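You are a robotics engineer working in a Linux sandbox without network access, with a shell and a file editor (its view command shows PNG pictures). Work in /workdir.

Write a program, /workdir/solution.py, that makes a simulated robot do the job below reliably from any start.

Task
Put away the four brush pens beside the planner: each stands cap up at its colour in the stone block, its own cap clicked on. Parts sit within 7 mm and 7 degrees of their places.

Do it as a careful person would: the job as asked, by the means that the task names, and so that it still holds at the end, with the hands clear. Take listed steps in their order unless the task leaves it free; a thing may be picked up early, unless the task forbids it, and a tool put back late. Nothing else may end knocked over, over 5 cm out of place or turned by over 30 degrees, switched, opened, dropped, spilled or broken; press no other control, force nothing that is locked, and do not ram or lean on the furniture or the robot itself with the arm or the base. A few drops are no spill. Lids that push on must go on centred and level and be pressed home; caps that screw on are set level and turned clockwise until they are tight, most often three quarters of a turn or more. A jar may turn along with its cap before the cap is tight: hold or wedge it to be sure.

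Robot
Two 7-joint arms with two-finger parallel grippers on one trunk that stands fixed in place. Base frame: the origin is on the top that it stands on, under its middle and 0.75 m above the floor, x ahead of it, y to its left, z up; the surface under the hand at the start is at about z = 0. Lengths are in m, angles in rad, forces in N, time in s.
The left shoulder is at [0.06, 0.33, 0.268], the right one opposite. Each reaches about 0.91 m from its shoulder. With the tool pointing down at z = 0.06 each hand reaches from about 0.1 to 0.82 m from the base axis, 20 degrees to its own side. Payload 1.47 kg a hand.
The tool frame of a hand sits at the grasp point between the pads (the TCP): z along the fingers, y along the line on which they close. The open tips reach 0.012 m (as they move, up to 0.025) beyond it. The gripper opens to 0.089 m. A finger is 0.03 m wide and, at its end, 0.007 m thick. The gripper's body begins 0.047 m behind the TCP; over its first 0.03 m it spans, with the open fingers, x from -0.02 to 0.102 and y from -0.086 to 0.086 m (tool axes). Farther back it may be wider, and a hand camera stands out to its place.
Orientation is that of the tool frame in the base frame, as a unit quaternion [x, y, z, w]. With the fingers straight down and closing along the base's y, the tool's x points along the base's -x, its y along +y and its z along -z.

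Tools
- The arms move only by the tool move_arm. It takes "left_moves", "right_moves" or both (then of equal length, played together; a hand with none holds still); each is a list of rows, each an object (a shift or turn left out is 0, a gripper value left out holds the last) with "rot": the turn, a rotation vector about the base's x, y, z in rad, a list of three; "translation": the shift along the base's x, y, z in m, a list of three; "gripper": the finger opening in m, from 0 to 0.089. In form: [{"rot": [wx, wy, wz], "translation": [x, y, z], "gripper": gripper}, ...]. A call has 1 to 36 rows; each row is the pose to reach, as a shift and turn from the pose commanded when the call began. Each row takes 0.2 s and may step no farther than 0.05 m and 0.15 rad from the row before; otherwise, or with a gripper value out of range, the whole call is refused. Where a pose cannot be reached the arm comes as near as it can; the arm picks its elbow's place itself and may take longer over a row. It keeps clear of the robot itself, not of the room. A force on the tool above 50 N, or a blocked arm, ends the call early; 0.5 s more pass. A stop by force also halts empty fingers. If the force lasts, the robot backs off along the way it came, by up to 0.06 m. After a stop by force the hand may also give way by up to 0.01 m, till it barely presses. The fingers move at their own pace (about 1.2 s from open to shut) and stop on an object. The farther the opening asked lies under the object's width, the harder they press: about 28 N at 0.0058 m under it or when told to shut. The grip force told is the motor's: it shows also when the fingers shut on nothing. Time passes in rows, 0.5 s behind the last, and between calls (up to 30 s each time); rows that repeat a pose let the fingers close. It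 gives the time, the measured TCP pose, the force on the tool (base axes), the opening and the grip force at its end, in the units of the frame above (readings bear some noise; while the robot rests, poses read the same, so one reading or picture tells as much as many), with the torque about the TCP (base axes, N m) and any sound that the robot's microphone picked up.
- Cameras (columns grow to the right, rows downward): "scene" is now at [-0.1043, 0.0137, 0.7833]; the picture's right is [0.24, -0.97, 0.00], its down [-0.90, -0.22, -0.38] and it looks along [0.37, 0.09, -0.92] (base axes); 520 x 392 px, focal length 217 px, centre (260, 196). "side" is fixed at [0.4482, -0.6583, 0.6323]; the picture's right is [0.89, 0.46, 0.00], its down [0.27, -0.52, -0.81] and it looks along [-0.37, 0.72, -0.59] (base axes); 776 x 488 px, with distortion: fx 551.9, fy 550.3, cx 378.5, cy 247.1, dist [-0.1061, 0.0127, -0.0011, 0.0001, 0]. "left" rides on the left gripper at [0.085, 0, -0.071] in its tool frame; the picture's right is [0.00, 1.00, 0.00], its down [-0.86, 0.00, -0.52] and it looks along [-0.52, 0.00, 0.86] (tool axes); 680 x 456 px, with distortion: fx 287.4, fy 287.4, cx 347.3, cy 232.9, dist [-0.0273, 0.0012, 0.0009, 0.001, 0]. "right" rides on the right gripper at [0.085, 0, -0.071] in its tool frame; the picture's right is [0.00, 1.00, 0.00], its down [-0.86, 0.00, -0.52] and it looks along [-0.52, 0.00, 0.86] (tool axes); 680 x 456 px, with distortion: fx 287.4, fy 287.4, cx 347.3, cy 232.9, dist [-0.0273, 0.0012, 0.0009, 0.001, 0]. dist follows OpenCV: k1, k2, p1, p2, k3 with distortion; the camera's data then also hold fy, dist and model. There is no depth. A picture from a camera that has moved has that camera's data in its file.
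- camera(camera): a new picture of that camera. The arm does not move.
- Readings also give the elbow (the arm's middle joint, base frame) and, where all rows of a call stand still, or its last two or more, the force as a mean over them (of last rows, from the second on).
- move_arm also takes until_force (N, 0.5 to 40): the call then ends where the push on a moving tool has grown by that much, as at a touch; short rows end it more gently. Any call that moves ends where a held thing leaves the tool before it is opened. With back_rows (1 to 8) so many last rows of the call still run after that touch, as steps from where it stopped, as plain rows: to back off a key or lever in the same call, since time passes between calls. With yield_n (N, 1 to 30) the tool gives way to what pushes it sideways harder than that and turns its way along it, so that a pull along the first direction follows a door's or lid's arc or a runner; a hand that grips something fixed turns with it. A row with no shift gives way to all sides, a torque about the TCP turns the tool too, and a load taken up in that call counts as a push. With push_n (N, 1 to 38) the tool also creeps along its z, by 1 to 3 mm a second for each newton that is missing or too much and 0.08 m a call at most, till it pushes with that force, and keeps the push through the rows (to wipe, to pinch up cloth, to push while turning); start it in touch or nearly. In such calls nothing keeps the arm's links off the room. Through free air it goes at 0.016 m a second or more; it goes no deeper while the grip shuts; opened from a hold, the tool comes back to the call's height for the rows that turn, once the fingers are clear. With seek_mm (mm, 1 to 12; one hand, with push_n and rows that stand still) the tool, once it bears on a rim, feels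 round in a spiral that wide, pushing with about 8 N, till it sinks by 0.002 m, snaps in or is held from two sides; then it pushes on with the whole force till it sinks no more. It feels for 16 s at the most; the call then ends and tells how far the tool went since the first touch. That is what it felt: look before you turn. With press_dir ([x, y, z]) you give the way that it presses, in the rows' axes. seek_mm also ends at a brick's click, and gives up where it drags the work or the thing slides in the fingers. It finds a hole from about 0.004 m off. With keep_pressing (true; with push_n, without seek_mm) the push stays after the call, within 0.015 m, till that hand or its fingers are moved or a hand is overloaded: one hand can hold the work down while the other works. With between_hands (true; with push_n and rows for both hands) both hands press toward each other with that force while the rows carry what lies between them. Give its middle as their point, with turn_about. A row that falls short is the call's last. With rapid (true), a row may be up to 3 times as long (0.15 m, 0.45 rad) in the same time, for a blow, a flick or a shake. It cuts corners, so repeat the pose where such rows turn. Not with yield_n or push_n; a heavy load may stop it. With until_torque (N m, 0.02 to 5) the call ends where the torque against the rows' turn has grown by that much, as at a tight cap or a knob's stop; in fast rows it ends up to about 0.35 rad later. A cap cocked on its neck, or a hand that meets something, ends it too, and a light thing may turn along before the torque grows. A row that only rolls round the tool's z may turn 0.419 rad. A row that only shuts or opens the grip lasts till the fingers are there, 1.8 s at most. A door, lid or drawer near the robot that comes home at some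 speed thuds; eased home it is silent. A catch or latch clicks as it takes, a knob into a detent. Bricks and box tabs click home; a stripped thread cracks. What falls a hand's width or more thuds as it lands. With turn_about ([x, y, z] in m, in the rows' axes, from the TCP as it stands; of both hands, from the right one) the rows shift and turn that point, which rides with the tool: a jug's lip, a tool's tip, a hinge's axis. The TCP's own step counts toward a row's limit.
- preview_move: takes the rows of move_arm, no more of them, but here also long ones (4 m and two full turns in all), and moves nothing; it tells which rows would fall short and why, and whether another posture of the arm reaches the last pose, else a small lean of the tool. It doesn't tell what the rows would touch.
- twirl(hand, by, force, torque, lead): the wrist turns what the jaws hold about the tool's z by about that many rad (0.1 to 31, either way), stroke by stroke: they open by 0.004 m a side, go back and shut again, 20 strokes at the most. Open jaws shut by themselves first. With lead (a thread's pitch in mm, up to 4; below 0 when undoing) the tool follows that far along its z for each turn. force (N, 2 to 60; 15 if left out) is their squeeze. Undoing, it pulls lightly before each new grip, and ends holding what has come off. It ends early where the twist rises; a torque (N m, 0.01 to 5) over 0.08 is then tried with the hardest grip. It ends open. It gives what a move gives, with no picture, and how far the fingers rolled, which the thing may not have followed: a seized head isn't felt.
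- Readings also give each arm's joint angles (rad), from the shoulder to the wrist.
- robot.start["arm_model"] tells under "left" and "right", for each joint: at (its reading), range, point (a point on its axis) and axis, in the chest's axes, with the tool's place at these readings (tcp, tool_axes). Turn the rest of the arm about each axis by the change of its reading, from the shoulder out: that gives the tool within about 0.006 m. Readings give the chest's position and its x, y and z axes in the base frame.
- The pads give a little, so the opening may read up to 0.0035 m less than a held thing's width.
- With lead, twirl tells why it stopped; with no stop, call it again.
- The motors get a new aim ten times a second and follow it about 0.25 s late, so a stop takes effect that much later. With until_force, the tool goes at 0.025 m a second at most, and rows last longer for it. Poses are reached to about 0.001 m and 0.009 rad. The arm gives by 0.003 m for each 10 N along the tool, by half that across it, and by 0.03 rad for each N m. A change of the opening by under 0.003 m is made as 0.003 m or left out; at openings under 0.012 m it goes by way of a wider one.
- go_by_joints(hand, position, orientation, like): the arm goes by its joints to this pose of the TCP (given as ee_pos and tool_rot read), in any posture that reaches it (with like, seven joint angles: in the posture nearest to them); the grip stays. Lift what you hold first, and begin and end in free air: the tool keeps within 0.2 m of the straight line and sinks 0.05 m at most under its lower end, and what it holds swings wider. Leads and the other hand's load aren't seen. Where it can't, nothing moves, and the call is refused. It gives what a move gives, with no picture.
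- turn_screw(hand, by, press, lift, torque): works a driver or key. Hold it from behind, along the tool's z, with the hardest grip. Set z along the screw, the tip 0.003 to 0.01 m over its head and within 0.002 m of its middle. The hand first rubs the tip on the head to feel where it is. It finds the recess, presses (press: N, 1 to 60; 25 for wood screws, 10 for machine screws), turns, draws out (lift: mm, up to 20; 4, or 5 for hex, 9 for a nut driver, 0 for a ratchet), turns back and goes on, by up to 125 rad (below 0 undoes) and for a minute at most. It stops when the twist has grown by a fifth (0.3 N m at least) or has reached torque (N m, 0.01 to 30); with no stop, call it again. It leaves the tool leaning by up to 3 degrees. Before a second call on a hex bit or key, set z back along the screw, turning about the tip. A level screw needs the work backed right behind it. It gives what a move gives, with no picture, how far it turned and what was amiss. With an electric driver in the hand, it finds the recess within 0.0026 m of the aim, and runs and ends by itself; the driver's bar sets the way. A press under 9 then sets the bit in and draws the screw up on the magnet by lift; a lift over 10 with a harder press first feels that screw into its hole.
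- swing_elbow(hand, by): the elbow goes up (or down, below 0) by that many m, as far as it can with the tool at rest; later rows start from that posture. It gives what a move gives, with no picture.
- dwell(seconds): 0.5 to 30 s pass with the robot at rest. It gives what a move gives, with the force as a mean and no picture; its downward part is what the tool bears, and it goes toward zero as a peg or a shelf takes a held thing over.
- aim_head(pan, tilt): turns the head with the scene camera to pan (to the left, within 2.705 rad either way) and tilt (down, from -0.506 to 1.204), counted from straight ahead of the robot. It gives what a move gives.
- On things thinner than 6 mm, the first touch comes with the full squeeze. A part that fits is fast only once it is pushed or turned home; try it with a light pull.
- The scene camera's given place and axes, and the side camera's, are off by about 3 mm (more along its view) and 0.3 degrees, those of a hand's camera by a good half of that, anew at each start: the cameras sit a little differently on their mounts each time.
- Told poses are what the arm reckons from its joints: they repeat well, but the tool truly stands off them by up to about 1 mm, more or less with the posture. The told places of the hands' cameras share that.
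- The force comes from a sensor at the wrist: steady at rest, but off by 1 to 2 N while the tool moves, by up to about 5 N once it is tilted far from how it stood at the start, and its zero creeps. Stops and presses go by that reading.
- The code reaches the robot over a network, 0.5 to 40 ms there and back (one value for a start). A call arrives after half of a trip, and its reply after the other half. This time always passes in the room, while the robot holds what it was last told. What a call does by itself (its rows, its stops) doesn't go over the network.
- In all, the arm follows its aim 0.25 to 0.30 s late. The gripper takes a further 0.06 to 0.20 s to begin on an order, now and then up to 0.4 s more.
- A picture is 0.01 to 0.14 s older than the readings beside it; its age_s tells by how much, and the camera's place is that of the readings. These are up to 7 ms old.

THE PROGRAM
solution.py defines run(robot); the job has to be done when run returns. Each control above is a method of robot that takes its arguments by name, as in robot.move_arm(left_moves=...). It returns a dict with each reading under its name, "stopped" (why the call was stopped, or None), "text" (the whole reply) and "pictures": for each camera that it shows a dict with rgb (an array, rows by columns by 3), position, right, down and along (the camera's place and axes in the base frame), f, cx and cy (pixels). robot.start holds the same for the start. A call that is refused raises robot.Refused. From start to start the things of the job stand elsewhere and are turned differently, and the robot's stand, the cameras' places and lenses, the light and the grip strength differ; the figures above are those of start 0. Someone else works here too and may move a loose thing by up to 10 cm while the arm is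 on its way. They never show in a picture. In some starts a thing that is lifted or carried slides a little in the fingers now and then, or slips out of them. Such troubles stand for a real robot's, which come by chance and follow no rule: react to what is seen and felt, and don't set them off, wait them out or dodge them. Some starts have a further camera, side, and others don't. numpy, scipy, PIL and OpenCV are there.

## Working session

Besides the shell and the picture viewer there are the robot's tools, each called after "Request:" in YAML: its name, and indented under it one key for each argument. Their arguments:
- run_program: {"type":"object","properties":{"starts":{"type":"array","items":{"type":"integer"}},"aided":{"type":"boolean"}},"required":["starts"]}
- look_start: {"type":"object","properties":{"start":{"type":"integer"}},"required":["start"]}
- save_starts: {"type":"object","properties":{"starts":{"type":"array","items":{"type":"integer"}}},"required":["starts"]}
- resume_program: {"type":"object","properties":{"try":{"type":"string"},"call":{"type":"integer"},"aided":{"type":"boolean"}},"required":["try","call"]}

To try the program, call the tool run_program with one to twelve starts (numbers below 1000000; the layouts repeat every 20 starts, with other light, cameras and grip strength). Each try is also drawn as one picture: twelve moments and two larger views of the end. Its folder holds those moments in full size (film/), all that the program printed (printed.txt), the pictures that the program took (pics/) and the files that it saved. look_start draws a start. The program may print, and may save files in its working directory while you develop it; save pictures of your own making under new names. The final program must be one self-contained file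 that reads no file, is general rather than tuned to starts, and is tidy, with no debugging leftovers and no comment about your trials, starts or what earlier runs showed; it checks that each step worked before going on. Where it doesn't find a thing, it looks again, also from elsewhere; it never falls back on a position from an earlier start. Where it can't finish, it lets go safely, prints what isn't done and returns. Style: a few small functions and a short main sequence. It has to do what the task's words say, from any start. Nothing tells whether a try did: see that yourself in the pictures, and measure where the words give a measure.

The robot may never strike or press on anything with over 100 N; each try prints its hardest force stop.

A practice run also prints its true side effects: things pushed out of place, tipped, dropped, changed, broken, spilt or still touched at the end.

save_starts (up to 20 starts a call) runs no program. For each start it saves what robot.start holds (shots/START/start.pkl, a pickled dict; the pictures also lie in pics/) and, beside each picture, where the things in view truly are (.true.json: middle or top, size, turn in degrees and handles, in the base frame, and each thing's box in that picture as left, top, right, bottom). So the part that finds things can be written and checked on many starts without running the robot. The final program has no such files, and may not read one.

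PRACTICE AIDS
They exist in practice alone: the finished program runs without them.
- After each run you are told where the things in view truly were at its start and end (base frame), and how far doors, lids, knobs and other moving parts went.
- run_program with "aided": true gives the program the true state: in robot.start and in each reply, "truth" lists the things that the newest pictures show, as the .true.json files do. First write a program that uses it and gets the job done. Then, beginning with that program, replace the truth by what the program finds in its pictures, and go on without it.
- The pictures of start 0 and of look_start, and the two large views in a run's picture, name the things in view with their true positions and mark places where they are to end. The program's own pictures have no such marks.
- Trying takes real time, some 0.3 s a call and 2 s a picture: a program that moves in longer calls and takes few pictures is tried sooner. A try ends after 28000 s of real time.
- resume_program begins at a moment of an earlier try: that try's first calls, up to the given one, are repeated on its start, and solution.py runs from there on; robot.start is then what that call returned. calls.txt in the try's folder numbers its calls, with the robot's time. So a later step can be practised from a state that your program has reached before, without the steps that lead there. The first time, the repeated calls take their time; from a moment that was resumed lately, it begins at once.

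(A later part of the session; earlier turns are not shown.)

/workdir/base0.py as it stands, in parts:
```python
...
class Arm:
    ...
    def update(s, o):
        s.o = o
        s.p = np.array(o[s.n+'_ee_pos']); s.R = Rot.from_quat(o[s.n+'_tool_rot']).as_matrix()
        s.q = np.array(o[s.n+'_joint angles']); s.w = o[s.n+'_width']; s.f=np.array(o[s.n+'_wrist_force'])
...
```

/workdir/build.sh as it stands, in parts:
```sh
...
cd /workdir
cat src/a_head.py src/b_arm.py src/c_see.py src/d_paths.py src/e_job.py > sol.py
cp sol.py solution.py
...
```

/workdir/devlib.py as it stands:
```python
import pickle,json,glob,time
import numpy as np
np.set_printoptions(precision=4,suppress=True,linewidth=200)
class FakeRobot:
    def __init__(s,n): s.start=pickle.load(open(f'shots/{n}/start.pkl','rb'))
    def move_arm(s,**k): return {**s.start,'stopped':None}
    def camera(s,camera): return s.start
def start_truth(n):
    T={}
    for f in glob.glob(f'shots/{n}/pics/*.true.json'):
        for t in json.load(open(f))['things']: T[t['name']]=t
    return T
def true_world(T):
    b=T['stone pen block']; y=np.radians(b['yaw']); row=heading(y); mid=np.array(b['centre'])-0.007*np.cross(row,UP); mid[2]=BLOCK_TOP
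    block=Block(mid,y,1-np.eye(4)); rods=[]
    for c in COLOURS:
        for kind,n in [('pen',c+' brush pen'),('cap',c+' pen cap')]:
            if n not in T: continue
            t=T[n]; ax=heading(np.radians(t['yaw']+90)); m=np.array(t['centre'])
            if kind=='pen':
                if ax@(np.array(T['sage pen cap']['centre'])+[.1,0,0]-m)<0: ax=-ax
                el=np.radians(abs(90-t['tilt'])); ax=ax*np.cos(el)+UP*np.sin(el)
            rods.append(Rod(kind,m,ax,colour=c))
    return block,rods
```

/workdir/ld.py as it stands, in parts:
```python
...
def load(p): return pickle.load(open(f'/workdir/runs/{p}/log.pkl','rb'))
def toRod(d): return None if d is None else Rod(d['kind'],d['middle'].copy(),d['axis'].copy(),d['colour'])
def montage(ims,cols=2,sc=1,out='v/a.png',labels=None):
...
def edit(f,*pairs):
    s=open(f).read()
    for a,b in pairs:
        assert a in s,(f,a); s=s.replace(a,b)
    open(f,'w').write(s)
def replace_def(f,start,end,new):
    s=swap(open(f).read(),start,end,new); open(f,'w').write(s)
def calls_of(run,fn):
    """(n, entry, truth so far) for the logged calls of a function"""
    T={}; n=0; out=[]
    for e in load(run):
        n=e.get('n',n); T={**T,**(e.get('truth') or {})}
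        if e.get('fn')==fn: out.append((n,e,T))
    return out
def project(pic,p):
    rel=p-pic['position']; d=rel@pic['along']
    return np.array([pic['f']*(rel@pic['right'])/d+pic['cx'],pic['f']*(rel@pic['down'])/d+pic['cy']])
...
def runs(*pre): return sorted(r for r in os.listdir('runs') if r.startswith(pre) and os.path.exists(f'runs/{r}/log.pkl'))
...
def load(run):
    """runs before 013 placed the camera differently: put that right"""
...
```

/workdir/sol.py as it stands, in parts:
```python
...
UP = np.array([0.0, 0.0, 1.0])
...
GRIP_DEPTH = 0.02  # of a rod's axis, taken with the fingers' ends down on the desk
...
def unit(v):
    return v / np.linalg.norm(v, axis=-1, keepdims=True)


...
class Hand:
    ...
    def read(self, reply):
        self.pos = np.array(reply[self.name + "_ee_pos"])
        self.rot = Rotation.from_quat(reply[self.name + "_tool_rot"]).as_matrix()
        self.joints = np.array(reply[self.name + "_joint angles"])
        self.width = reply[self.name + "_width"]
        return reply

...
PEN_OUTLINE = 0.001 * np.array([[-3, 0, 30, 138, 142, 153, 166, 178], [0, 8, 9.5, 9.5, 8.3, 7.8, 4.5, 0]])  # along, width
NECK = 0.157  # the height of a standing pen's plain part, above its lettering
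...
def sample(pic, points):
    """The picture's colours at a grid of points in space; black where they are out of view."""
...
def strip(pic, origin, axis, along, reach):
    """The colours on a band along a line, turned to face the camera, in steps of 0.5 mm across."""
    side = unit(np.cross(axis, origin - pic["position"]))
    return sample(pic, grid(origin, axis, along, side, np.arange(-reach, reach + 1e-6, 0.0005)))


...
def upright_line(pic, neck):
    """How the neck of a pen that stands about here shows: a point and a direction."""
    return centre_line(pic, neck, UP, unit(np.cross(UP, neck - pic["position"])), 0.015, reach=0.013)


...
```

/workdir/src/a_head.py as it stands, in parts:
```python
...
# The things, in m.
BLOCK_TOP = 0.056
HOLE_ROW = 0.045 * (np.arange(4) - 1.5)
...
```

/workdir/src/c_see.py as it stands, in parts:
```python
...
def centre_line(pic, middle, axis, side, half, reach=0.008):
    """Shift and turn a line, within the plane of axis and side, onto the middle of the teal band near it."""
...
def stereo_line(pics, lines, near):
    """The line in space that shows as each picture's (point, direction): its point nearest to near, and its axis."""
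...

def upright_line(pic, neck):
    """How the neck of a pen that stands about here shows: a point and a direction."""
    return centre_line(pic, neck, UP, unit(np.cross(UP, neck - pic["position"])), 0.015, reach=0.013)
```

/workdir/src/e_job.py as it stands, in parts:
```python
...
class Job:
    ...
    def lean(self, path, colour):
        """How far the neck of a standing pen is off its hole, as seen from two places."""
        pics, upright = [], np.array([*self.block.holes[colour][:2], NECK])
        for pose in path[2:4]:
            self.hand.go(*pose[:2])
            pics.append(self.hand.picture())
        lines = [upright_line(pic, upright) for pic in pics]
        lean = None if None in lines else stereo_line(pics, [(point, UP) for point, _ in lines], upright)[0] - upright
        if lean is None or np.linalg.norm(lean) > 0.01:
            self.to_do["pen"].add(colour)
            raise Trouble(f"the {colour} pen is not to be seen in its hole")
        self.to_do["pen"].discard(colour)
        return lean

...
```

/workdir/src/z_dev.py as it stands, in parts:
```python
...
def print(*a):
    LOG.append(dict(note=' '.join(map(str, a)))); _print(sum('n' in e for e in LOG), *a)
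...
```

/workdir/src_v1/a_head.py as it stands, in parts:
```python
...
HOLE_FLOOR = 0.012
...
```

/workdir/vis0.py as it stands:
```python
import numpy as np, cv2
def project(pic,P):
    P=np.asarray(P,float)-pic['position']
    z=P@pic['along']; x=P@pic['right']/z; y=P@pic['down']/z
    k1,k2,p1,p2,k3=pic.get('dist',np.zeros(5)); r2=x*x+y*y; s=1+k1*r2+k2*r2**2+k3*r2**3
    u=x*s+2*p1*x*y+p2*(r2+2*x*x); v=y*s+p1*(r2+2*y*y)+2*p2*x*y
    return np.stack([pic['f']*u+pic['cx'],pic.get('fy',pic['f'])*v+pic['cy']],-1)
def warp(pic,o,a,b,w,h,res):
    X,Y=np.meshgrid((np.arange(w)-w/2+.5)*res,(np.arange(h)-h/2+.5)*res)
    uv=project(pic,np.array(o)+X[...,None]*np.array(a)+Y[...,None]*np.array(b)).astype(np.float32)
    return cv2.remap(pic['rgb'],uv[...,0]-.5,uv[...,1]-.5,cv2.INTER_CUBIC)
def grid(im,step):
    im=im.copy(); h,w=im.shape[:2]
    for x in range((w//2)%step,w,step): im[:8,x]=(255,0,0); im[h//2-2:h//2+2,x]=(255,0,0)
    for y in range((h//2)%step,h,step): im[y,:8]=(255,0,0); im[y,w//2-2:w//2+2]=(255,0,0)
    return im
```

```bash
cd /workdir; cat > t.py <<'E'
exec(open('ld.py').read())
np.set_printoptions(precision=4, suppress=True, linewidth=200)
ims=[];lab=[]
for r in ['016_start20','016_start25']:
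    for n,e,T in calls_of(r,'upright_line'):
        pic,neck=e['args']
        print(r,n,neck,None if e['result'] is None else e['result'][0]-neck)
        if e['result'] is None and len(ims)<8:
            u,v=project(pic,neck).astype(int)
            im=pic['rgb'].copy(); cv2.circle(im,(u,v),3,(255,0,0),-1)
            ims.append(im); lab.append(f'{r} {n}')
montage(ims[:1]+ims[-3:],2,1,labels=lab[:1]+lab[-3:])
E
python3 t.py
```

```text
016_start20 100 [ 0.1445 -0.1093  0.157 ] [-0.0001  0.0001 -0.    ]
016_start20 100 [ 0.1445 -0.1093  0.157 ] [ 0.     -0.0003  0.    ]
016_start20 163 [ 0.1135 -0.0251  0.157 ] [-0.0008  0.0011  0.    ]
016_start20 163 [ 0.1135 -0.0251  0.157 ] [-0.0002  0.0022  0.    ]
016_start20 222 [ 0.1595 -0.1522  0.157 ] [ 0.0001  0.0007 -0.    ]
016_start20 222 [ 0.1595 -0.1522  0.157 ] None
016_start20 281 [ 0.1595 -0.1522  0.157 ] None
016_start20 281 [ 0.1595 -0.1522  0.157 ] None
016_start20 364 [ 0.1286 -0.0664  0.157 ] [ 0.0001 -0.0001 -0.    ]
016_start20 364 [ 0.1286 -0.0664  0.157 ] [ 0. -0.  0.]
016_start20 390 [ 0.1593 -0.1522  0.157 ] [-0.0001 -0.0007  0.    ]
016_start20 390 [ 0.1593 -0.1522  0.157 ] None
016_start20 448 [ 0.1597 -0.1521  0.157 ] [-0.     -0.0001 -0.    ]
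016_start20 448 [ 0.1597 -0.1521  0.157 ] None
016_start20 506 [ 0.1598 -0.1518  0.157 ] [-0.     -0.0003  0.    ]
016_start20 506 [ 0.1598 -0.1518  0.157 ] None
016_start20 563 [ 0.16   -0.1522  0.157 ] [-0.0001 -0.0005  0.    ]
016_start20 563 [ 0.16   -0.1522  0.157 ] None
016_start20 621 [ 0.1596 -0.1522  0.157 ] [0.0001 0.0005 0.    ]
016_start20 621 [ 0.1596 -0.1522  0.157 ] None
016_start25 100 [ 0.2071 -0.0718  0.157 ] None
016_start25 100 [ 0.2071 -0.0718  0.157 ] None
016_start25 165 [ 0.2068 -0.0717  0.157 ] None
016_start25 165 [ 0.2068 -0.0717  0.157 ] None
016_start25 248 [ 0.2223 -0.1602  0.157 ] [ 0.0015 -0.0024  0.    ]
016_start25 248 [ 0.2223 -0.1602  0.157 ] [ 0.0002 -0.0012 -0.    ]
016_start25 306 [ 0.2152 -0.1167  0.157 ] [-0.      0.0001 -0.    ]
016_start25 306 [ 0.2152 -0.1167  0.157 ] None
016_start25 365 [ 0.2148 -0.1164  0.157 ] [-0.0002  0.0004 -0.    ]
016_start25 365 [ 0.2148 -0.1164  0.157 ] None
016_start25 446 [ 0.1996 -0.0277  0.157 ] [ 0.0007 -0.0004 -0.    ]
016_start25 446 [ 0.1996 -0.0277  0.157 ] [-0.0004  0.0005 -0.    ]
016_start25 533 [ 0.2151 -0.1167  0.157 ] [-0.0001  0.0002  0.    ]
016_start25 533 [ 0.2151 -0.1167  0.157 ] None
016_start25 591 [ 0.2148 -0.1164  0.157 ] [ 0.0001 -0.0003 -0.    ]
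016_start25 591 [ 0.2148 -0.1164  0.157 ] None
```

View /workdir/v/a.png

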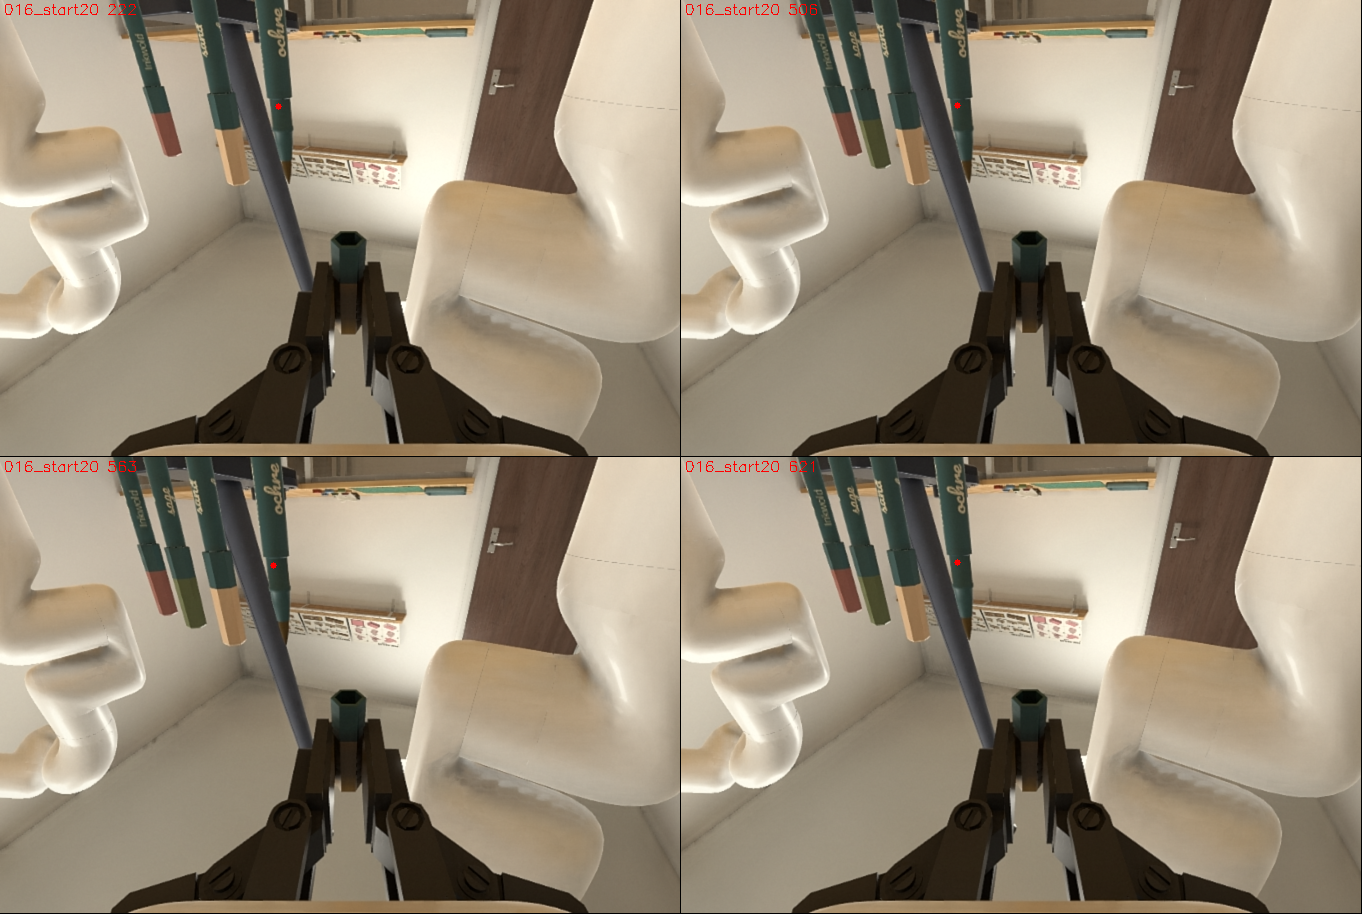

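```bash
cd /workdir; cat > t.py <<'E'
exec(open('ld.py').read())
np.set_printoptions(precision=3, suppress=True, linewidth=200)
D=[]
for r in runs('011','012','013','014','015','016'):
    for n,e,T in calls_of(r,'upright_line'):
        pic,neck=e['args'][:2]
        neck=np.array([*neck[:2],NECK])
        D.append((r,n,pic,neck,T))
print(len(D))
pickle.dump(D,open('up.pkl','wb'))
ims=[];lab=[];seen={}
for r,n,pic,neck,T in D:
    seen[r]=seen.get(r,0)+1
    if seen[r] in (2,5) :
        s=strip(pic,neck,UP,np.arange(0.045,-0.04,-0.0005),0.016)
        core=s[70:110,29:36].reshape(-1,3); c=np.median(core,0)
        if seen[r]==2: print(r,c,round(float((min(c[1],c[2])-c[0])/(c.max()+15)),3), np.percentile(pic['rgb'].reshape(-1,3),80,axis=0))
        ims.append(s*1.5); lab.append(r[9:])
montage(ims,20,1,labels=lab)
E
python3 t.py
```

```text
338
011_start2 [28.875 38.818 36.064] 0.134 [144. 137. 128.]
011_start6 [40.031 56.333 56.528] 0.228 [173. 176. 174.]
012_start6 [39.084 54.875 54.532] 0.221 [177. 180. 178.]
012_start7 [46.963 59.492 55.033] 0.108 [214. 203. 194.]
012_start8 [51.229 59.564 59.727] 0.112 [174. 171. 172.]
012_start9 [27.111 41.471 39.09 ] 0.212 [136. 143. 135.]
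013_start10 [32.244 43.104 41.641] 0.162 [152. 148. 144.]
013_start6 [41.732 57.007 55.155] 0.186 [195. 198. 196.]
013_start7 [43.644 55.717 52.005] 0.118 [192. 183. 174.]
013_start8 [44.625 61.512 62.323] 0.218 [189. 186. 185.]
014_start31 [36.556 49.983 48.293] 0.181 [178. 179. 176.]
014_start32 [27.794 36.584 34.   ] 0.12 [136. 127. 118.]
014_start33 [41.797 58.287 55.739] 0.19 [183. 186. 180.]
014_start34 [32.812 46.482 46.883] 0.221 [163. 165. 165.]
014_start35 [34.    46.85  45.417] 0.185 [162. 163. 159.]
014_start37 [41.327 56.292 52.453] 0.156 [196. 198. 192.]
014_start38 [28.516 37.834 34.766] 0.118 [141. 136. 127.]
014_start39 [35.35  45.658 41.   ] 0.093 [183. 175. 164.]
016_start20 [48.531 63.938 61.822] 0.168 [200. 196. 187.]
016_start21 [29.734 42.308 41.735] 0.209 [144. 149. 149.]
016_start22 [29.455 38.984 36.364] 0.128 [143. 136. 127.]
016_start23 [44.562 61.    59.594] 0.198 [196. 196. 192.]
016_start24 [50.58  66.484 65.1  ] 0.178 [215. 215. 213.]
016_start25 [22.35  28.781 24.806] 0.056 [124. 113. 101.]
016_start35 [32.827 44.787 42.719] 0.165 [162. 163. 159.]
016_start37 [41.555 56.886 53.028] 0.16 [197. 198. 193.]
```

View /workdir/v/a.png

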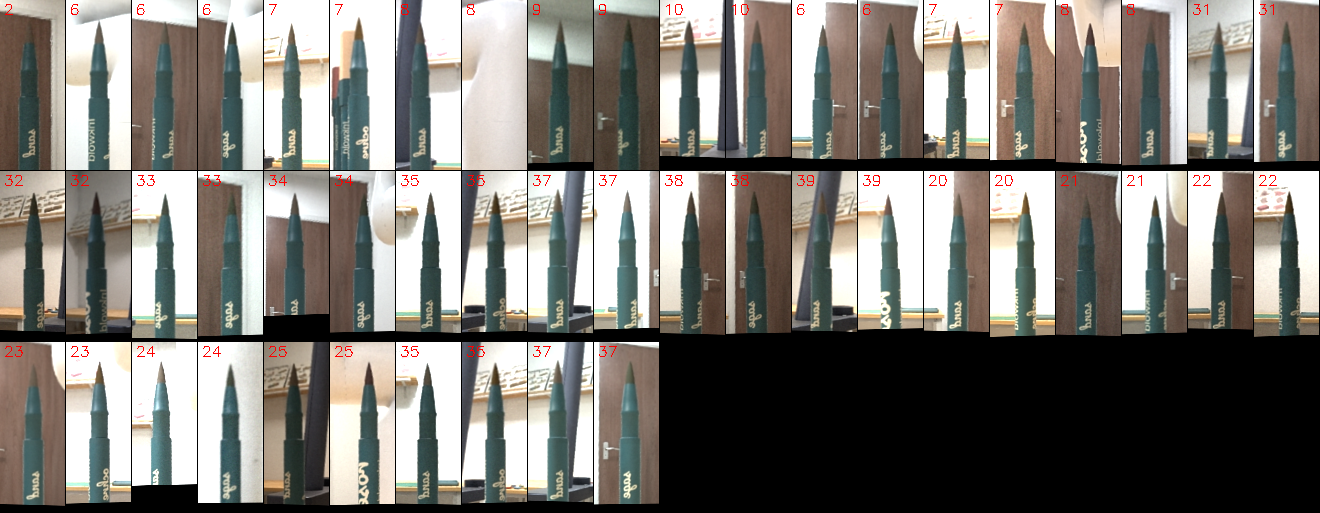

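```bash
cd /workdir; cat devlib.py | head -60; cat > t.py <<'E'
exec(open('ld.py').read())
np.set_printoptions(precision=3, suppress=True, linewidth=200)
def exc(rgb): return (np.minimum(rgb[..., 1], rgb[..., 2]) - rgb[..., 0]) / (rgb.max(-1) + 15)
for r in runs('013','014','016'):
    a={'left':[],'right':[]};b=[];c=[];far=[]
    for n,e,T in calls_of(r,'find_rods'):
        pic=e['args'][0]
        for d in e['result']:
            rod=toRod(d)
            if rod.kind=='pen':
                s=strip(pic,rod.middle,rod.axis,np.arange(-0.08,0.06,0.001),0.003)
                (far if e['args'][2]>0.5 else a['left']).append(np.median(exc(s)))
            else:
                s=strip(pic,rod.middle,rod.axis,np.arange(0.01,0.021,0.001),0.003)
                c.append(np.median(exc(s)))
    for n,e,T in calls_of(r,'held_pen'):
        pic,h,_=e['args']; d=e['result']
        if d is None: b.append(-1); continue
        s=strip(pic,h['pos']+h['rot']@d['middle'],h['rot']@d['axis'],np.arange(0.02,0.06,0.001),0.003)
        b.append(np.median(exc(s)))
    f=lambda x: np.percentile(x,[0,50]) if len(x) else None
    print(r,'near',f(a['left']),'far',f(far),'cap',f(c),'held',f(b))
E
python3 t.py
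```

```text
import pickle,json,glob,time
import numpy as np
np.set_printoptions(precision=4,suppress=True,linewidth=200)
class FakeRobot:
    def __init__(s,n): s.start=pickle.load(open(f'shots/{n}/start.pkl','rb'))
    def move_arm(s,**k): return {**s.start,'stopped':None}
    def camera(s,camera): return s.start
def start_truth(n):
    T={}
    for f in glob.glob(f'shots/{n}/pics/*.true.json'):
        for t in json.load(open(f))['things']: T[t['name']]=t
    return T
def true_world(T):
    b=T['stone pen block']; y=np.radians(b['yaw']); row=heading(y); mid=np.array(b['centre'])-0.007*np.cross(row,UP); mid[2]=BLOCK_TOP
    block=Block(mid,y,1-np.eye(4)); rods=[]
    for c in COLOURS:
        for kind,n in [('pen',c+' brush pen'),('cap',c+' pen cap')]:
            if n not in T: continue
            t=T[n]; ax=heading(np.radians(t['yaw']+90)); m=np.array(t['centre'])
            if kind=='pen':
                if ax@(np.array(T['sage pen cap']['centre'])+[.1,0,0]-m)<0: ax=-ax
                el=np.radians(abs(90-t['tilt'])); ax=ax*np.cos(el)+UP*np.sin(el)
            rods.append(Rod(kind,m,ax,colour=c))
    return block,rods
013_start10 near [0.153 0.218] far [0.176 0.19 ] cap [0.134 0.214] held [0.217 0.224]
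013_start6 near [0.229 0.252] far [0.223 0.23 ] cap [0.168 0.24 ] held [0.26  0.273]
013_start7 near [0.195 0.216] far [0.172 0.181] cap [0.143 0.222] held [0.228 0.236]
013_start8 near [0.207 0.236] far [0.185 0.205] cap [0.125 0.226] held [0.25  0.261]
014_start31 near [0.22  0.243] far [0.193 0.199] cap [0.135 0.22 ] held [0.251 0.267]
014_start32 near [0.148 0.213] far [0.176 0.19 ] cap [0.134 0.215] held [0.201 0.239]
014_start33 near [0.2   0.244] far [0.225 0.228] cap [0.12  0.244] held [0.267 0.282]
014_start34 near [0.204 0.237] far [0.214 0.217] cap [0.133 0.216] held [0.24  0.267]
014_start35 near [0.216 0.239] far [0.215 0.237] cap [0.127 0.226] held [0.211 0.246]
014_start37 near [0.251 0.267] far [0.201 0.23 ] cap [0.142 0.257] held [0.257 0.265]
014_start38 near [0.187 0.221] far [0.181 0.186] cap [0.157 0.212] held [0.206 0.238]
014_start39 near [0.201 0.234] far [0.171 0.178] cap [0.158 0.23 ] held [0.225 0.252]
016_start20 near [0.194 0.232] far [0.149 0.204] cap [0.154 0.227] held [0.126 0.229]
016_start21 near [0.241 0.263] far [0.223 0.228] cap [0.193 0.243] held [0.241 0.283]
016_start22 near [0.204 0.231] far [0.175 0.188] cap [0.135 0.208] held [0.185 0.226]
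016_start23 near [0.223 0.244] far [0.205 0.217] cap [0.153 0.235] held [0.22  0.268]
016_start24 near [0.231 0.264] far [0.198 0.226] cap [0.179 0.259] held [0.295 0.306]
016_start25 near [0.158 0.221] far [-0.019  0.164] cap [0.125 0.207] held [0.166 0.241]
016_start35 near [0.218 0.238] far [0.213 0.233] cap [0.134 0.235] held [0.211 0.256]
016_start37 near [0.249 0.267] far [0.202 0.219] cap [0.176 0.257] held [0.259 0.265]
```

```bash
cd /workdir; cat > t.py <<'E'
exec(open('ld.py').read())
np.set_printoptions(precision=2, suppress=True, linewidth=200)
D=pickle.load(open('up.pkl','rb'))
def up2(pic,neck,k=1.0,pw=0.5):
    side = unit(np.cross(UP, neck - pic["position"]))
    heights, shifts = np.arange(-0.016, 0.018, 0.001), np.arange(-0.011, 0.011, 0.0001)
    edges = []
    for sign in (-1, 1):
        outline = sign * np.interp(0.145 + heights, *PEN_OUTLINE) / 2
        across = outline[:, None] + np.outer(1 + heights / 0.125, shifts)
        rgb = sample(pic, neck + heights[:, None, None] * UP + across[..., None] * side)
        rise = sign * ndimage.gaussian_filter1d(rgb @ [1+k, -k, 0], 5, order=1, axis=1)
        edges.append((np.sign(rise)*np.abs(rise)**pw).mean(0))
    e=np.array(edges)
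    sc=np.sqrt(np.maximum(e,0)).sum(0)
    j=sc.argmax()
    far=np.abs(shifts-shifts[j])>0.002
    return shifts[j], e[:,j], sc[j], sc[far].max(), side, shifts[np.clip(j-10,0,None)+e[:,max(j-10,0):j+11].argmax(1)]-shifts[j]
out=[];ims=[];lab=[]
for r,n,pic,neck,T in D:
    s,e,sc,second,side,pk=up2(pic,neck)
    old=upright_line(pic,neck)
    o=np.nan if old is None else (old[0]-neck)@side
    out.append((s*1e3,o*1e3,e.min(),sc,second,pk[0]*1e3,pk[1]*1e3))
    if not abs(s-o)<0.0006 or e.min()<0.5:
        st=strip(pic,neck+s*side,UP,np.arange(0.035,-0.025,-0.00025),0.016)
        st=cv2.resize(st,None,fx=2,fy=1)*1.6; st[::6,64]=(255,0,0)
        ims.append(st); lab.append(f'{r[9:]} {(s-o)*1e3:.1f} {e.min():.2f}')
out=np.array(out)
d=out[:,0]-out[:,1]
print(np.nanpercentile(d,[0,5,50,95,100]), np.isnan(d).sum(), len(ims))
print('minedge',np.percentile(out[:,2],[0,1,2,5,50]),'ratio',np.percentile(out[:,4]/out[:,3],[50,90,95,99,100]))
print('peaks',np.percentile(out[:,5],[5,50,95]),np.percentile(out[:,6],[5,50,95]))
montage(ims[:40],10,1,labels=lab)
E
python3 t.py
```

```text
[-4.06 -0.29  0.18  1.18  4.  ] 24 67
minedge [-0.35  0.19  0.37  1.08  2.44] ratio [0.34 0.55 0.61 0.7  0.99]
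peaks [-0.5 -0.3 -0.1] [0.1 0.3 0.5]
```

View /workdir/v/a.png

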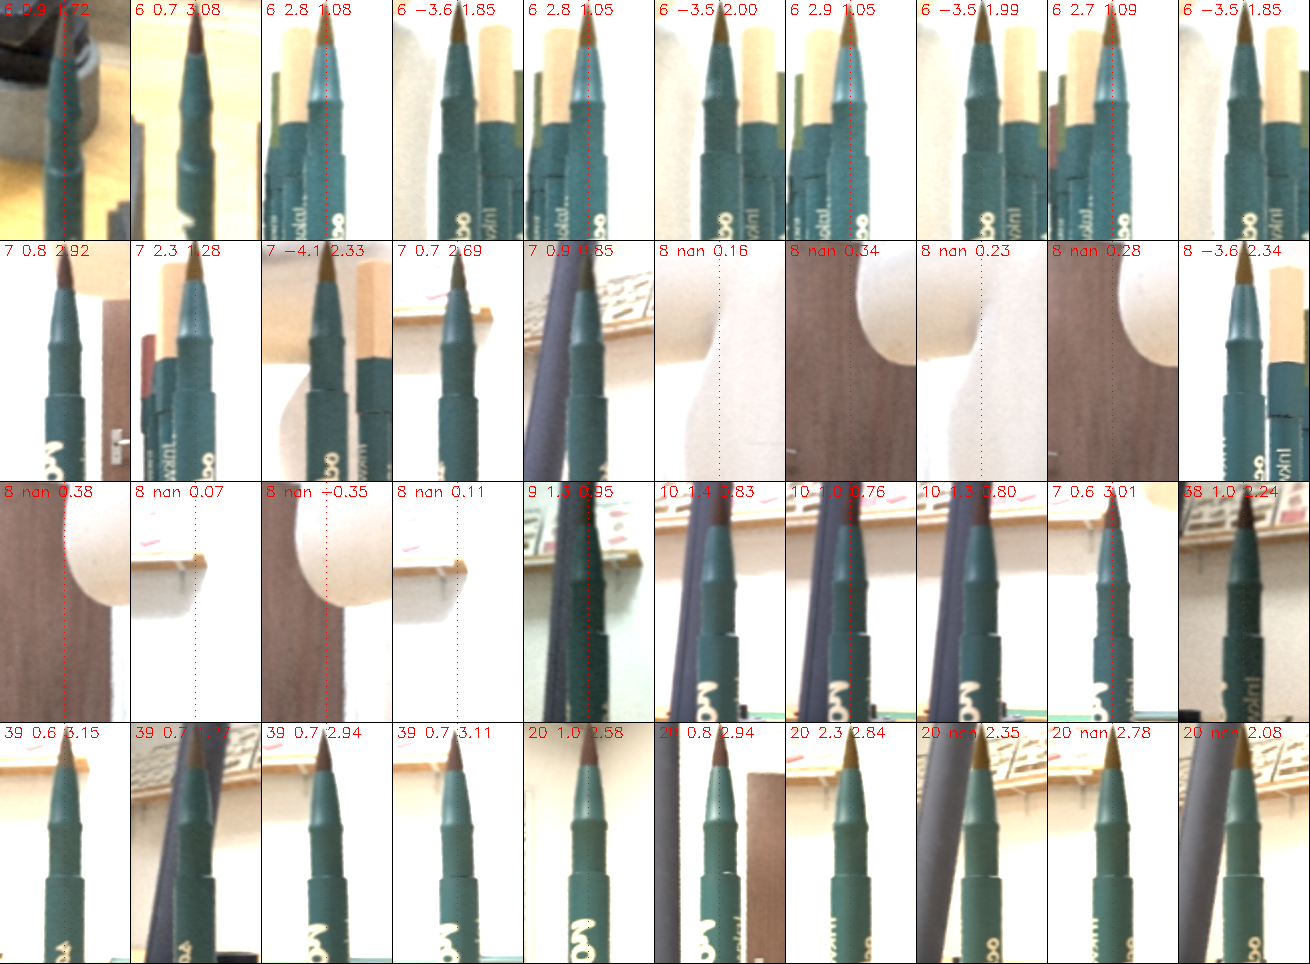

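```bash
cd /workdir; cat > t.py <<'E'
exec(open('ld.py').read())
np.set_printoptions(precision=2, suppress=True, linewidth=200)
D=pickle.load(open('up.pkl','rb'))
def up2(pic,neck,k=1.0,pw=0.5):
    side = unit(np.cross(UP, neck - pic["position"]))
    heights, shifts = np.arange(-0.016, 0.02, 0.001), np.arange(-0.011, 0.011, 0.0001)
    edges = []
    for sign in (-1, 1):
        outline = sign * (np.interp(0.145 + heights, *PEN_OUTLINE) / 2+0.0003)
        across = outline[:, None] + np.outer(1 + heights / 0.125, shifts)
        rgb = sample(pic, neck + heights[:, None, None] * UP + across[..., None] * side)
        rise = sign * ndimage.gaussian_filter1d(rgb @ [1+k, -k, 0], 5, order=1, axis=1)
        edges.append((np.sign(rise)*np.abs(rise)**pw).mean(0))
    e=np.array(edges)
    sc=np.sqrt(np.maximum(e,0)).sum(0)
    j=sc.argmax()
    c=strip(pic,neck+shifts[j]*side,UP,heights,0.002).reshape(-1,3); c=np.median(c,0)
    return shifts[j], e[:,j].min(), sc[j], (c[1]-c[0])/(c.max()+15)
for k in (1,2):
    real=[];emp=[]
    for r,n,pic,neck,T in D:
        if r.startswith('011'): continue
        x=up2(pic,neck,k)
        (emp if r=='012_start8' and upright_line(pic,neck) is None else real).append(x[1:])
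        side = unit(np.cross(UP, neck - pic["position"]))
        for sg in (-1,1):
            p=neck+sg*0.021*side+0.06*UP
            emp.append(up2(pic,p,k)[1:])
    real=np.array(real);emp=np.array(emp)
    print(k,'real',np.sort(real,0)[:6].T.ravel());print(' empty',np.sort(emp,0)[::-1][[0,1,2,5,10,20]].T.ravel())
    print(' both', ((emp[:,0]>0.55)&(emp[:,2]>0.05)).sum(),len(emp), ((real[:,0]>0.55)&(real[:,2]>0.05)).mean())
E
python3 t.py; python3 show.py 016_start23 200 217 | cut -c1-230; python3 show.py 016_start23 268 283 | cut -c1-230
```

```text
1 real [0.74 0.77 0.83 0.91 0.91 0.93 2.39 2.5  2.54 2.54 2.55 2.55 0.15 0.15 0.16 0.16 0.16 0.16]
 empty [1.83 1.72 1.27 1.23 1.17 1.07 2.74 2.7  2.61 2.54 2.45 2.35 0.22 0.21 0.21 0.21 0.18 0.16]
 both 33 668 1.0
2 real [1.05 1.1  1.13 1.14 1.16 1.21 2.66 2.69 2.7  2.7  2.72 2.74 0.15 0.15 0.16 0.16 0.16 0.16]
 empty [1.9  1.75 1.33 1.25 1.21 1.11 2.8  2.71 2.65 2.57 2.47 2.39 0.22 0.22 0.21 0.19 0.17 0.15]
 both 37 668 1.0
200 mo r ['pick'] 199.8 96.3 25.4 w 26.7 F -0.4 -0.2 0.5   [occ tool 6.2 1.3 19.4 tilt 91]
201 mo r ['pick'] 199.8 96.3 25.5 w 13.2 F -0.3 0.0 0.7   [occ tool 6.2 0.2 19.5 tilt 91]
   in_tool 4.3 0.5 20.1 | 1.000 -0.005 0.000
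202 mo r ['pick'] 200.4 95.4 111.2 w 13.2 F -0.2 0.0 0.1   [occ tool 6.6 0.3 20.2 tilt 91]
203 mo r ['pick'] 272.7 57.2 280.5 w 13.2 F -0.2 0.2 -0.1   [occ tool 6.3 0.1 19.5 tilt 91]
204 go r ['travel'] 189.6 -115.0 287.4 w 13.2 F 0.2 -0.2 0.5   [occ tool 6.7 -0.3 19.4 tilt 91]
205 pic r ['approach']
   block err -1.3 0.3 0.0
206 mo r ['approach'] 220.5 -209.1 226.2 w 13.2 F -0.6 0.3 -0.4   [occ tool 6.3 0.6 19.5 tilt 0]
207 mo r ['lean'] 220.3 -208.9 226.3 w 13.2 F -0.7 0.2 -0.2   [occ tool 6.3 0.7 19.2 tilt 0]
208 pic r ['lean']
209 mo r ['lean'] 199.4 -267.1 226.9 w 13.2 F -0.6 0.3 -0.3   [occ tool 6.9 0.4 19.4 tilt 1]
210 pic r ['lean']
   stereo_line ['162.5 -218.7 157.0', '-0.0 -0.0 1000.0']
211 mo r ['slip_on'] 211.5 -235.3 231.2 w 13.2 F -0.7 0.1 -0.4   [occ tool 6.2 0.3 19.5 tilt 1]
212 mo r ['slip_on'] 182.5 -226.4 231.0 w 13.2 F -0.4 0.1 -0.3   [occ tool 6.0 0.2 19.6 tilt 1]
213 mo r ['slip_on'] 183.8 -225.8 197.9 w 13.2 F -0.6 0.1 -0.1   [occ tool 6.9 0.6 18.7 tilt 1]
214 mo r ['cap'] 180.2 -225.3 183.6 w 13.2 F -0.5 0.1 2.1 STOP 11 (right hand): the force on the tool change  [occ tool 6.7 0.2 19.2 tilt 1]
215 mo r ['cap'] 179.9 -224.9 183.1 w 13.2 F -0.5 0.0 2.0 STOP 4 (right hand): the force on the tool changed  [occ tool 6.3 0.5 18.8 tilt 1]
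216 mo r ['cap'] 181.4 -226.3 172.3 w 13.2 F 5.3 -1.3 15.5   [occ tool 2.4 0.2 13.1 tilt 33]
NOTE Trying again: the cap does not click.
217 mo r ['recover'] 179.1 -225.5 218.3 w 13.2 F -0.6 0.2 -0.6   [occ tool 2.3 -0.1 12.9 tilt 32]
268 mo r ['slip_on'] 177.0 -223.5 231.0 w 13.2 F -0.4 0.4 -0.3   [occ tool 6.0 -0.0 19.1 tilt 0]
269 mo r ['slip_on'] 176.8 -222.8 220.4 w 13.2 F -0.7 0.3 1.0 STOP 8 (right hand): the force on the tool changed  [occ tool 5.5 0.6 18.7 tilt 0]
270 mo r ['slip_on'] 176.8 -222.6 231.1 w 13.2 F -0.7 0.4 -0.4   [occ tool 5.1 0.7 18.6 tilt 0]
271 mo r ['slip_on'] 177.2 -226.2 231.1 w 13.2 F -0.8 0.3 -0.4   [occ tool 6.1 0.3 19.2 tilt 0]
272 mo r ['slip_on'] 176.2 -225.9 220.6 w 13.2 F -0.7 0.3 1.4 STOP 8 (right hand): the force on the tool changed  [occ tool 5.7 0.6 19.1 tilt 0]
273 mo r ['slip_on'] 176.2 -226.1 231.1 w 13.2 F -0.7 0.3 -0.4   [occ tool 6.1 0.4 19.2 tilt 0]
274 mo r ['slip_on'] 179.8 -223.2 230.9 w 13.2 F -0.7 0.3 -0.2   [occ tool 5.9 0.2 18.8 tilt 0]
275 mo r ['slip_on'] 179.1 -222.9 208.7 w 13.2 F -0.5 0.2 1.5 STOP 14 (right hand): the force on the tool change  [occ tool 5.8 0.6 19.0 tilt 0]
276 mo r ['slip_on'] 179.0 -223.0 230.8 w 13.2 F -0.7 0.3 -0.2   [occ tool 5.9 0.4 19.0 tilt 0]
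277 mo r ['slip_on'] 182.2 -225.8 230.7 w 13.2 F -0.6 0.4 -0.3   [occ tool 5.7 0.7 19.1 tilt 0]
278 mo r ['slip_on'] 181.3 -226.1 197.1 w 13.2 F -0.5 0.3 -0.2   [occ tool 6.2 0.4 19.3 tilt 0]
279 mo r ['cap'] 179.1 -225.7 182.8 w 13.2 F -0.5 0.1 2.5 STOP 11 (right hand): the force on the tool change  [occ tool 5.9 0.7 18.9 tilt 0]
280 mo r ['cap'] 179.5 -225.7 181.7 w 13.2 F -0.4 0.2 -0.3 STOP 4 (right hand): the force on the tool changed  [occ tool 5.0 -0.1 19.6 tilt 2]
281 mo r ['cap'] 180.8 -226.7 174.5 w 13.2 F 3.9 -1.2 21.9   [occ tool 1.8 0.6 15.5 tilt 22]
NOTE Trying again: the cap does not click.
282 mo r ['recover'] 179.0 -226.1 219.1 w 13.2 F -0.3 0.2 -0.5   [occ tool 2.1 0.2 15.8 tilt 20]
283 mo r ['recover'] 221.6 -241.8 218.3 w 13.2 F -0.4 0.2 -0.3   [occ tool 1.3 0.4 15.4 tilt 20]
```

```bash
cd /workdir; python3 - <<'E'
exec(open('ld.py').read())
replace_def('src/c_see.py','def upright_line','    return centre_line(pic, neck, UP','@@')
s=open('src/c_see.py').read(); s=s[:s.index('@@')]
s+='''def standing_pen(pic, neck):
    """The point beside neck at which a standing pen's neck shows, going by its outline, if one does."""
    side = unit(np.cross(UP, neck - pic["position"]))
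    heights, shifts = np.arange(-0.016, 0.02, 0.001), np.arange(-0.011, 0.011, 0.0001)
    halves, edges = np.interp(NECK - HOLE_FLOOR + heights, *PEN_OUTLINE) / 2 + 0.0003, []
    for sign in (-1, 1):
        across = sign * halves[:, None] + np.outer(1 + heights / 0.125, shifts)  # it leans from the hole
        redness = sample(pic, neck + heights[:, None, None] * UP + across[..., None] * side) @ [3, -2, 0]
        rise = sign * ndimage.gaussian_filter1d(redness, 5, order=1)
        edges.append(np.maximum((np.sign(rise) * np.sqrt(np.abs(rise))).mean(0), 0))
    best = np.sqrt(edges).sum(0).argmax()
    return neck + shifts[best] * side if np.min(edges, 0)[best] > 0.75 else None
'''
open('src/c_see.py','w').write(s)
edit('src/a_head.py',('BLOCK_TOP = 0.056','BLOCK_TOP, HOLE_FLOOR = 0.056, 0.012'))
edit('src/e_job.py',('''        lines = [upright_line(pic, upright) for pic in pics]
        lean = None if None in lines else stereo_line(pics, [(point, UP) for point, _ in lines], upright)[0] - upright
''','''        lines = [(standing_pen(pic, upright), UP) for pic in pics]
        seen = all(point is not None for point, _ in lines)
        lean = stereo_line(pics, lines, upright)[0] - upright if seen else None
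'''))
edit('src/z_dev.py',("'upright_line'","'standing_pen'"))
E
cat > t.py <<'E'
exec(open('ld.py').read())
np.set_printoptions(precision=1, suppress=True, linewidth=200)
# per capping: old and new neck estimate, against where the hand was when the cap snapped
for r in runs('014','016'):
    L=load(r); pend=[]; 
    for i,e in enumerate(L):
        if e.get('fn')=='upright_line': pend.append(e); pend=pend[-2:]
        if e.get('fn')=='stereo_line' and len(pend)==2 and L[i-1] is pend[-1]:
            pics=[p['args'][0] for p in pend]; neck=pend[0]['args'][1]
            old=e['result'][0]; pts=[standing_pen(p,neck) for p in pics]
            new=stereo_line(pics,[(p,UP) for p in pts],neck)[0]
            fw=unit((neck-(pics[0]['position']+pics[1]['position'])/2)*[1,1,0]); R=np.array([fw,np.cross(UP,fw)])
            k=0;snap=False;n=None
            for f in L[i+1:]:
                if 'call' in f and 'reply' in f:
                    n=n or f['n']
                    if 'cap' not in f['stack'] or 'lean' in f['stack']: break
                    if 'slip_on' in f['stack'] and f['kw'].get('until_force'): k+=1
                    snap|='snap' in f['reply']['text']
            d=R@(new-old)*1e3
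            if k>1 or not snap or np.abs(d).max()>1.2: print(r,n,'old lean',R@(old-neck)*1e3,'new',R@(new-neck)*1e3,'probes',k,snap)
E
python3 t.py
```

```text
014_start33 101 old lean [0.1 0.2] new [-0.   0.3] probes 0 False
014_start33 110 old lean [0.1 0.8] new [0.2 0.9] probes 0 False
014_start33 119 old lean [-0.7  0.5] new [-0.9  0.6] probes 0 False
014_start33 128 old lean [-0.5  0. ] new [-0.9  0.2] probes 0 False
014_start33 137 old lean [0.4 0.7] new [0.4 0.8] probes 0 False
014_start33 146 old lean [-1.5  0.6] new [-1.5  0.8] probes 0 False
014_start33 155 old lean [-1.5  0.8] new [-1.7  0.9] probes 0 False
014_start33 164 old lean [-0.1  0.3] new [-0.2  0.5] probes 0 False
014_start33 216 old lean [ 1. -0.] new [0.7 0.2] probes 0 False
014_start33 225 old lean [0.6 0.2] new [0.7 0.4] probes 0 False
014_start35 208 old lean [0.6 0.4] new [-0.4  0.6] probes 0 False
014_start35 217 old lean [-0.5  0.3] new [-1.5  0.5] probes 0 False
014_start35 226 old lean [-0.1  0.4] new [-1.1  0.6] probes 0 False
014_start35 235 old lean [0.8 0.4] new [-0.2  0.7] probes 0 False
014_start35 244 old lean [0.9 0.4] new [-0.   0.6] probes 0 False
014_start35 253 old lean [0.4 0.7] new [-0.6  0.9] probes 0 False
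014_start35 262 old lean [1.1 0.2] new [0.2 0.5] probes 0 False
014_start35 271 old lean [0.8 0.4] new [-0.2  0.6] probes 0 False
014_start35 280 old lean [0.4 0.6] new [-0.4  0.8] probes 0 False
014_start35 329 old lean [ 5.8 -2.3] new [ 5.2 -2.1] probes 0 False
014_start35 338 old lean [3.1 0.1] new [2.4 0.2] probes 0 False
014_start35 399 old lean [-0.3 -0.6] new [-0.2 -0.5] probes 0 False
014_start35 408 old lean [-0.  -0.6] new [ 0.2 -0.5] probes 0 False
014_start35 417 old lean [-2.  -0.5] new [-1.6 -0.4] probes 0 False
014_start35 426 old lean [ 0.5 -0.9] new [ 0.7 -0.8] probes 0 False
014_start35 435 old lean [-0.4 -0.7] new [-0.2 -0.6] probes 0 False
014_start35 444 old lean [-0.8 -0.7] new [-0.7 -0.7] probes 0 False
014_start35 453 old lean [-0.9 -0.7] new [-0.9 -0.5] probes 0 False
014_start35 462 old lean [-0.7 -0.6] new [-0.5 -0.4] probes 0 False
014_start35 471 old lean [-1.1 -0.6] new [-0.9 -0.4] probes 0 False
014_start37 101 old lean [-3.8 -0.4] new [-4.6 -0.4] probes 0 False
014_start37 110 old lean [-2.7 -0.5] new [-3.5 -0.6] probes 0 False
014_start37 119 old lean [-2.2 -0.2] new [-3.1 -0.3] probes 0 False
014_start37 128 old lean [-2.6 -0.4] new [-3.4 -0.5] probes 0 False
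014_start37 137 old lean [-2.7 -0.3] new [-3.5 -0.4] probes 0 False
014_start37 146 old lean [-2.2 -0.5] new [-3.  -0.6] probes 0 False
014_start37 155 old lean [-2.  -0.5] new [-3.  -0.5] probes 0 False
014_start37 164 old lean [-1.3 -0.4] new [-1.9 -0.5] probes 0 False
014_start37 173 old lean [-2.  -0.5] new [-2.8 -0.6] probes 0 False
014_start39 159 old lean [ 0.3 -1.1] new [-0.7 -0.6] probes 0 False
016_start20 164 old lean [-1.7 -1.8] new [-1.8 -0.9] probes 3 True
016_start22 153 old lean [-1.3 -0.7] new [-0.9 -0.5] probes 3 True
016_start23 211 old lean [-8.9 -2. ] new [-1.9  0. ] probes 1 False
016_start23 255 old lean [-4.  -1.4] new [0.9 0.1] probes 8 False
016_start23 373 old lean [-1.8  0.2] new [0.2 1. ] probes 9 True
016_start24 161 old lean [-2.2  1.6] new [-1.8  1.9] probes 3 True
016_start24 273 old lean [-1.3 -0.5] new [-1.1 -0.5] probes 3 True
016_start25 249 old lean [-3.6  2. ] new [-2.9  2.6] probes 3 True
016_start25 447 old lean [-3.2  0.1] new [-3.1  0.2] probes 3 True
016_start35 103 old lean [-2.3 -0.1] new [-2.  0.] probes 3 True
016_start35 161 old lean [-2.6 -0.8] new [-2.3 -0.8] probes 3 True
016_start35 271 old lean [-0.3 -0.9] new [-0.  -0.8] probes 3 True
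016_start37 257 old lean [-2.1  0.1] new [-2.3  0.3] probes 3 True
```

```bash
cd /workdir; cat > ev_cap.py <<'E'
exec(open('ld.py').read())
np.set_printoptions(precision=1, suppress=True, linewidth=200, sign=' ',floatmode='fixed')
rows=[]
for r in runs(*sys.argv[2:]):
    L=load(r); pend=[]; T={}
    for i,e in enumerate(L):
        T.update(e.get('truth') or {})
        if e.get('fn') in('upright_line','standing_pen'): pend.append(e); pend=pend[-2:]
        if e.get('fn')=='stereo_line' and len(pend)==2 and L[i-1] is pend[-1]:
            pics=[p['args'][0] for p in pend]; neck=pend[0]['args'][1]
            used=e['result'][0]; pts=[standing_pen(p,neck) for p in pics]
            new=stereo_line(pics,[(p,UP) for p in pts],neck)[0]
            k=0;snap=False;n=None;stops=[];prev=None;ok=None;capz=None
            for f in L[i+1:]:
                if 'call' in f and 'reply' in f:
                    n=n or f['n']; h=f['hand']; rp=f['reply']
                    if 'cap' not in f['stack'] or 'lean' in f['stack']: break
                    pos=np.array(rp[h+'_ee_pos']); rot=Rotation.from_quat(rp[h+'_tool_rot']).as_matrix()
                    if 'slip_on' in f['stack'] and f['kw'].get('until_force'):
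                        k+=1; w=rp[h+'_width']
                        if rp['stopped']: stops.append(round(pos[2]*1e3))
                        else:
                            ok=pos+GRIP_DEPTH*rot[:,2]; fw=unit(rot[:,2]*[1,1,0]); R=np.array([fw,np.cross(UP,fw)])
                            if f.get('truth'):
                                c=min((np.array(v['centre']) for kk,v in f['truth'].items() if 'cap' in kk),key=lambda c:np.linalg.norm(c-pos),default=None)
                                capz=None if c is None else (c-pos)@rot*1e3
                    snap|='snap' in rp['text']; prev=pos
            if ok is None: print(r,n,'never',stops); continue
            rows.append([*(R@(new-neck)*1e3),*(R@(ok-neck)*1e3),k,snap,w*1e3,h=='left'])
            if k>1 or not snap or sys.argv[1]=='all': print(r[4:],n,h[0],'used',R@(used-neck)*1e3,'new',R@(new-neck)*1e3,'went on at',R@(ok-neck)*1e3,'w',round(w*1e3,1),stops,'' if snap else 'NO SNAP',capz)
rows=np.array(rows); print(len(rows),'first try',(rows[:,4]==1).mean())
pickle.dump(rows,open('cap.pkl','wb'))
E
python3 ev_cap.py all 016
```

```text
start20 101 l used [ 1.1  0.1] new [ 1.1  0.5] went on at [ 0.2  0.4] w 13.3 []  [  3.9   0.5  19.6]
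start20 164 r used [-1.7 -1.8] new [-1.8 -0.9] went on at [-3.7 -2.1] w 13.3 [203, 203]  [  3.8   0.3  21.7]Traceback (most recent call last):
  File "/workdir/ev_cap.py", line 18, in <module>
    pos=np.array(rp[h+'_ee_pos']); rot=Rotation.from_quat(rp[h+'_tool_rot']).as_matrix()
                 ~~^^^^^^^^^^^^^
KeyError: 'right_ee_pos'
```

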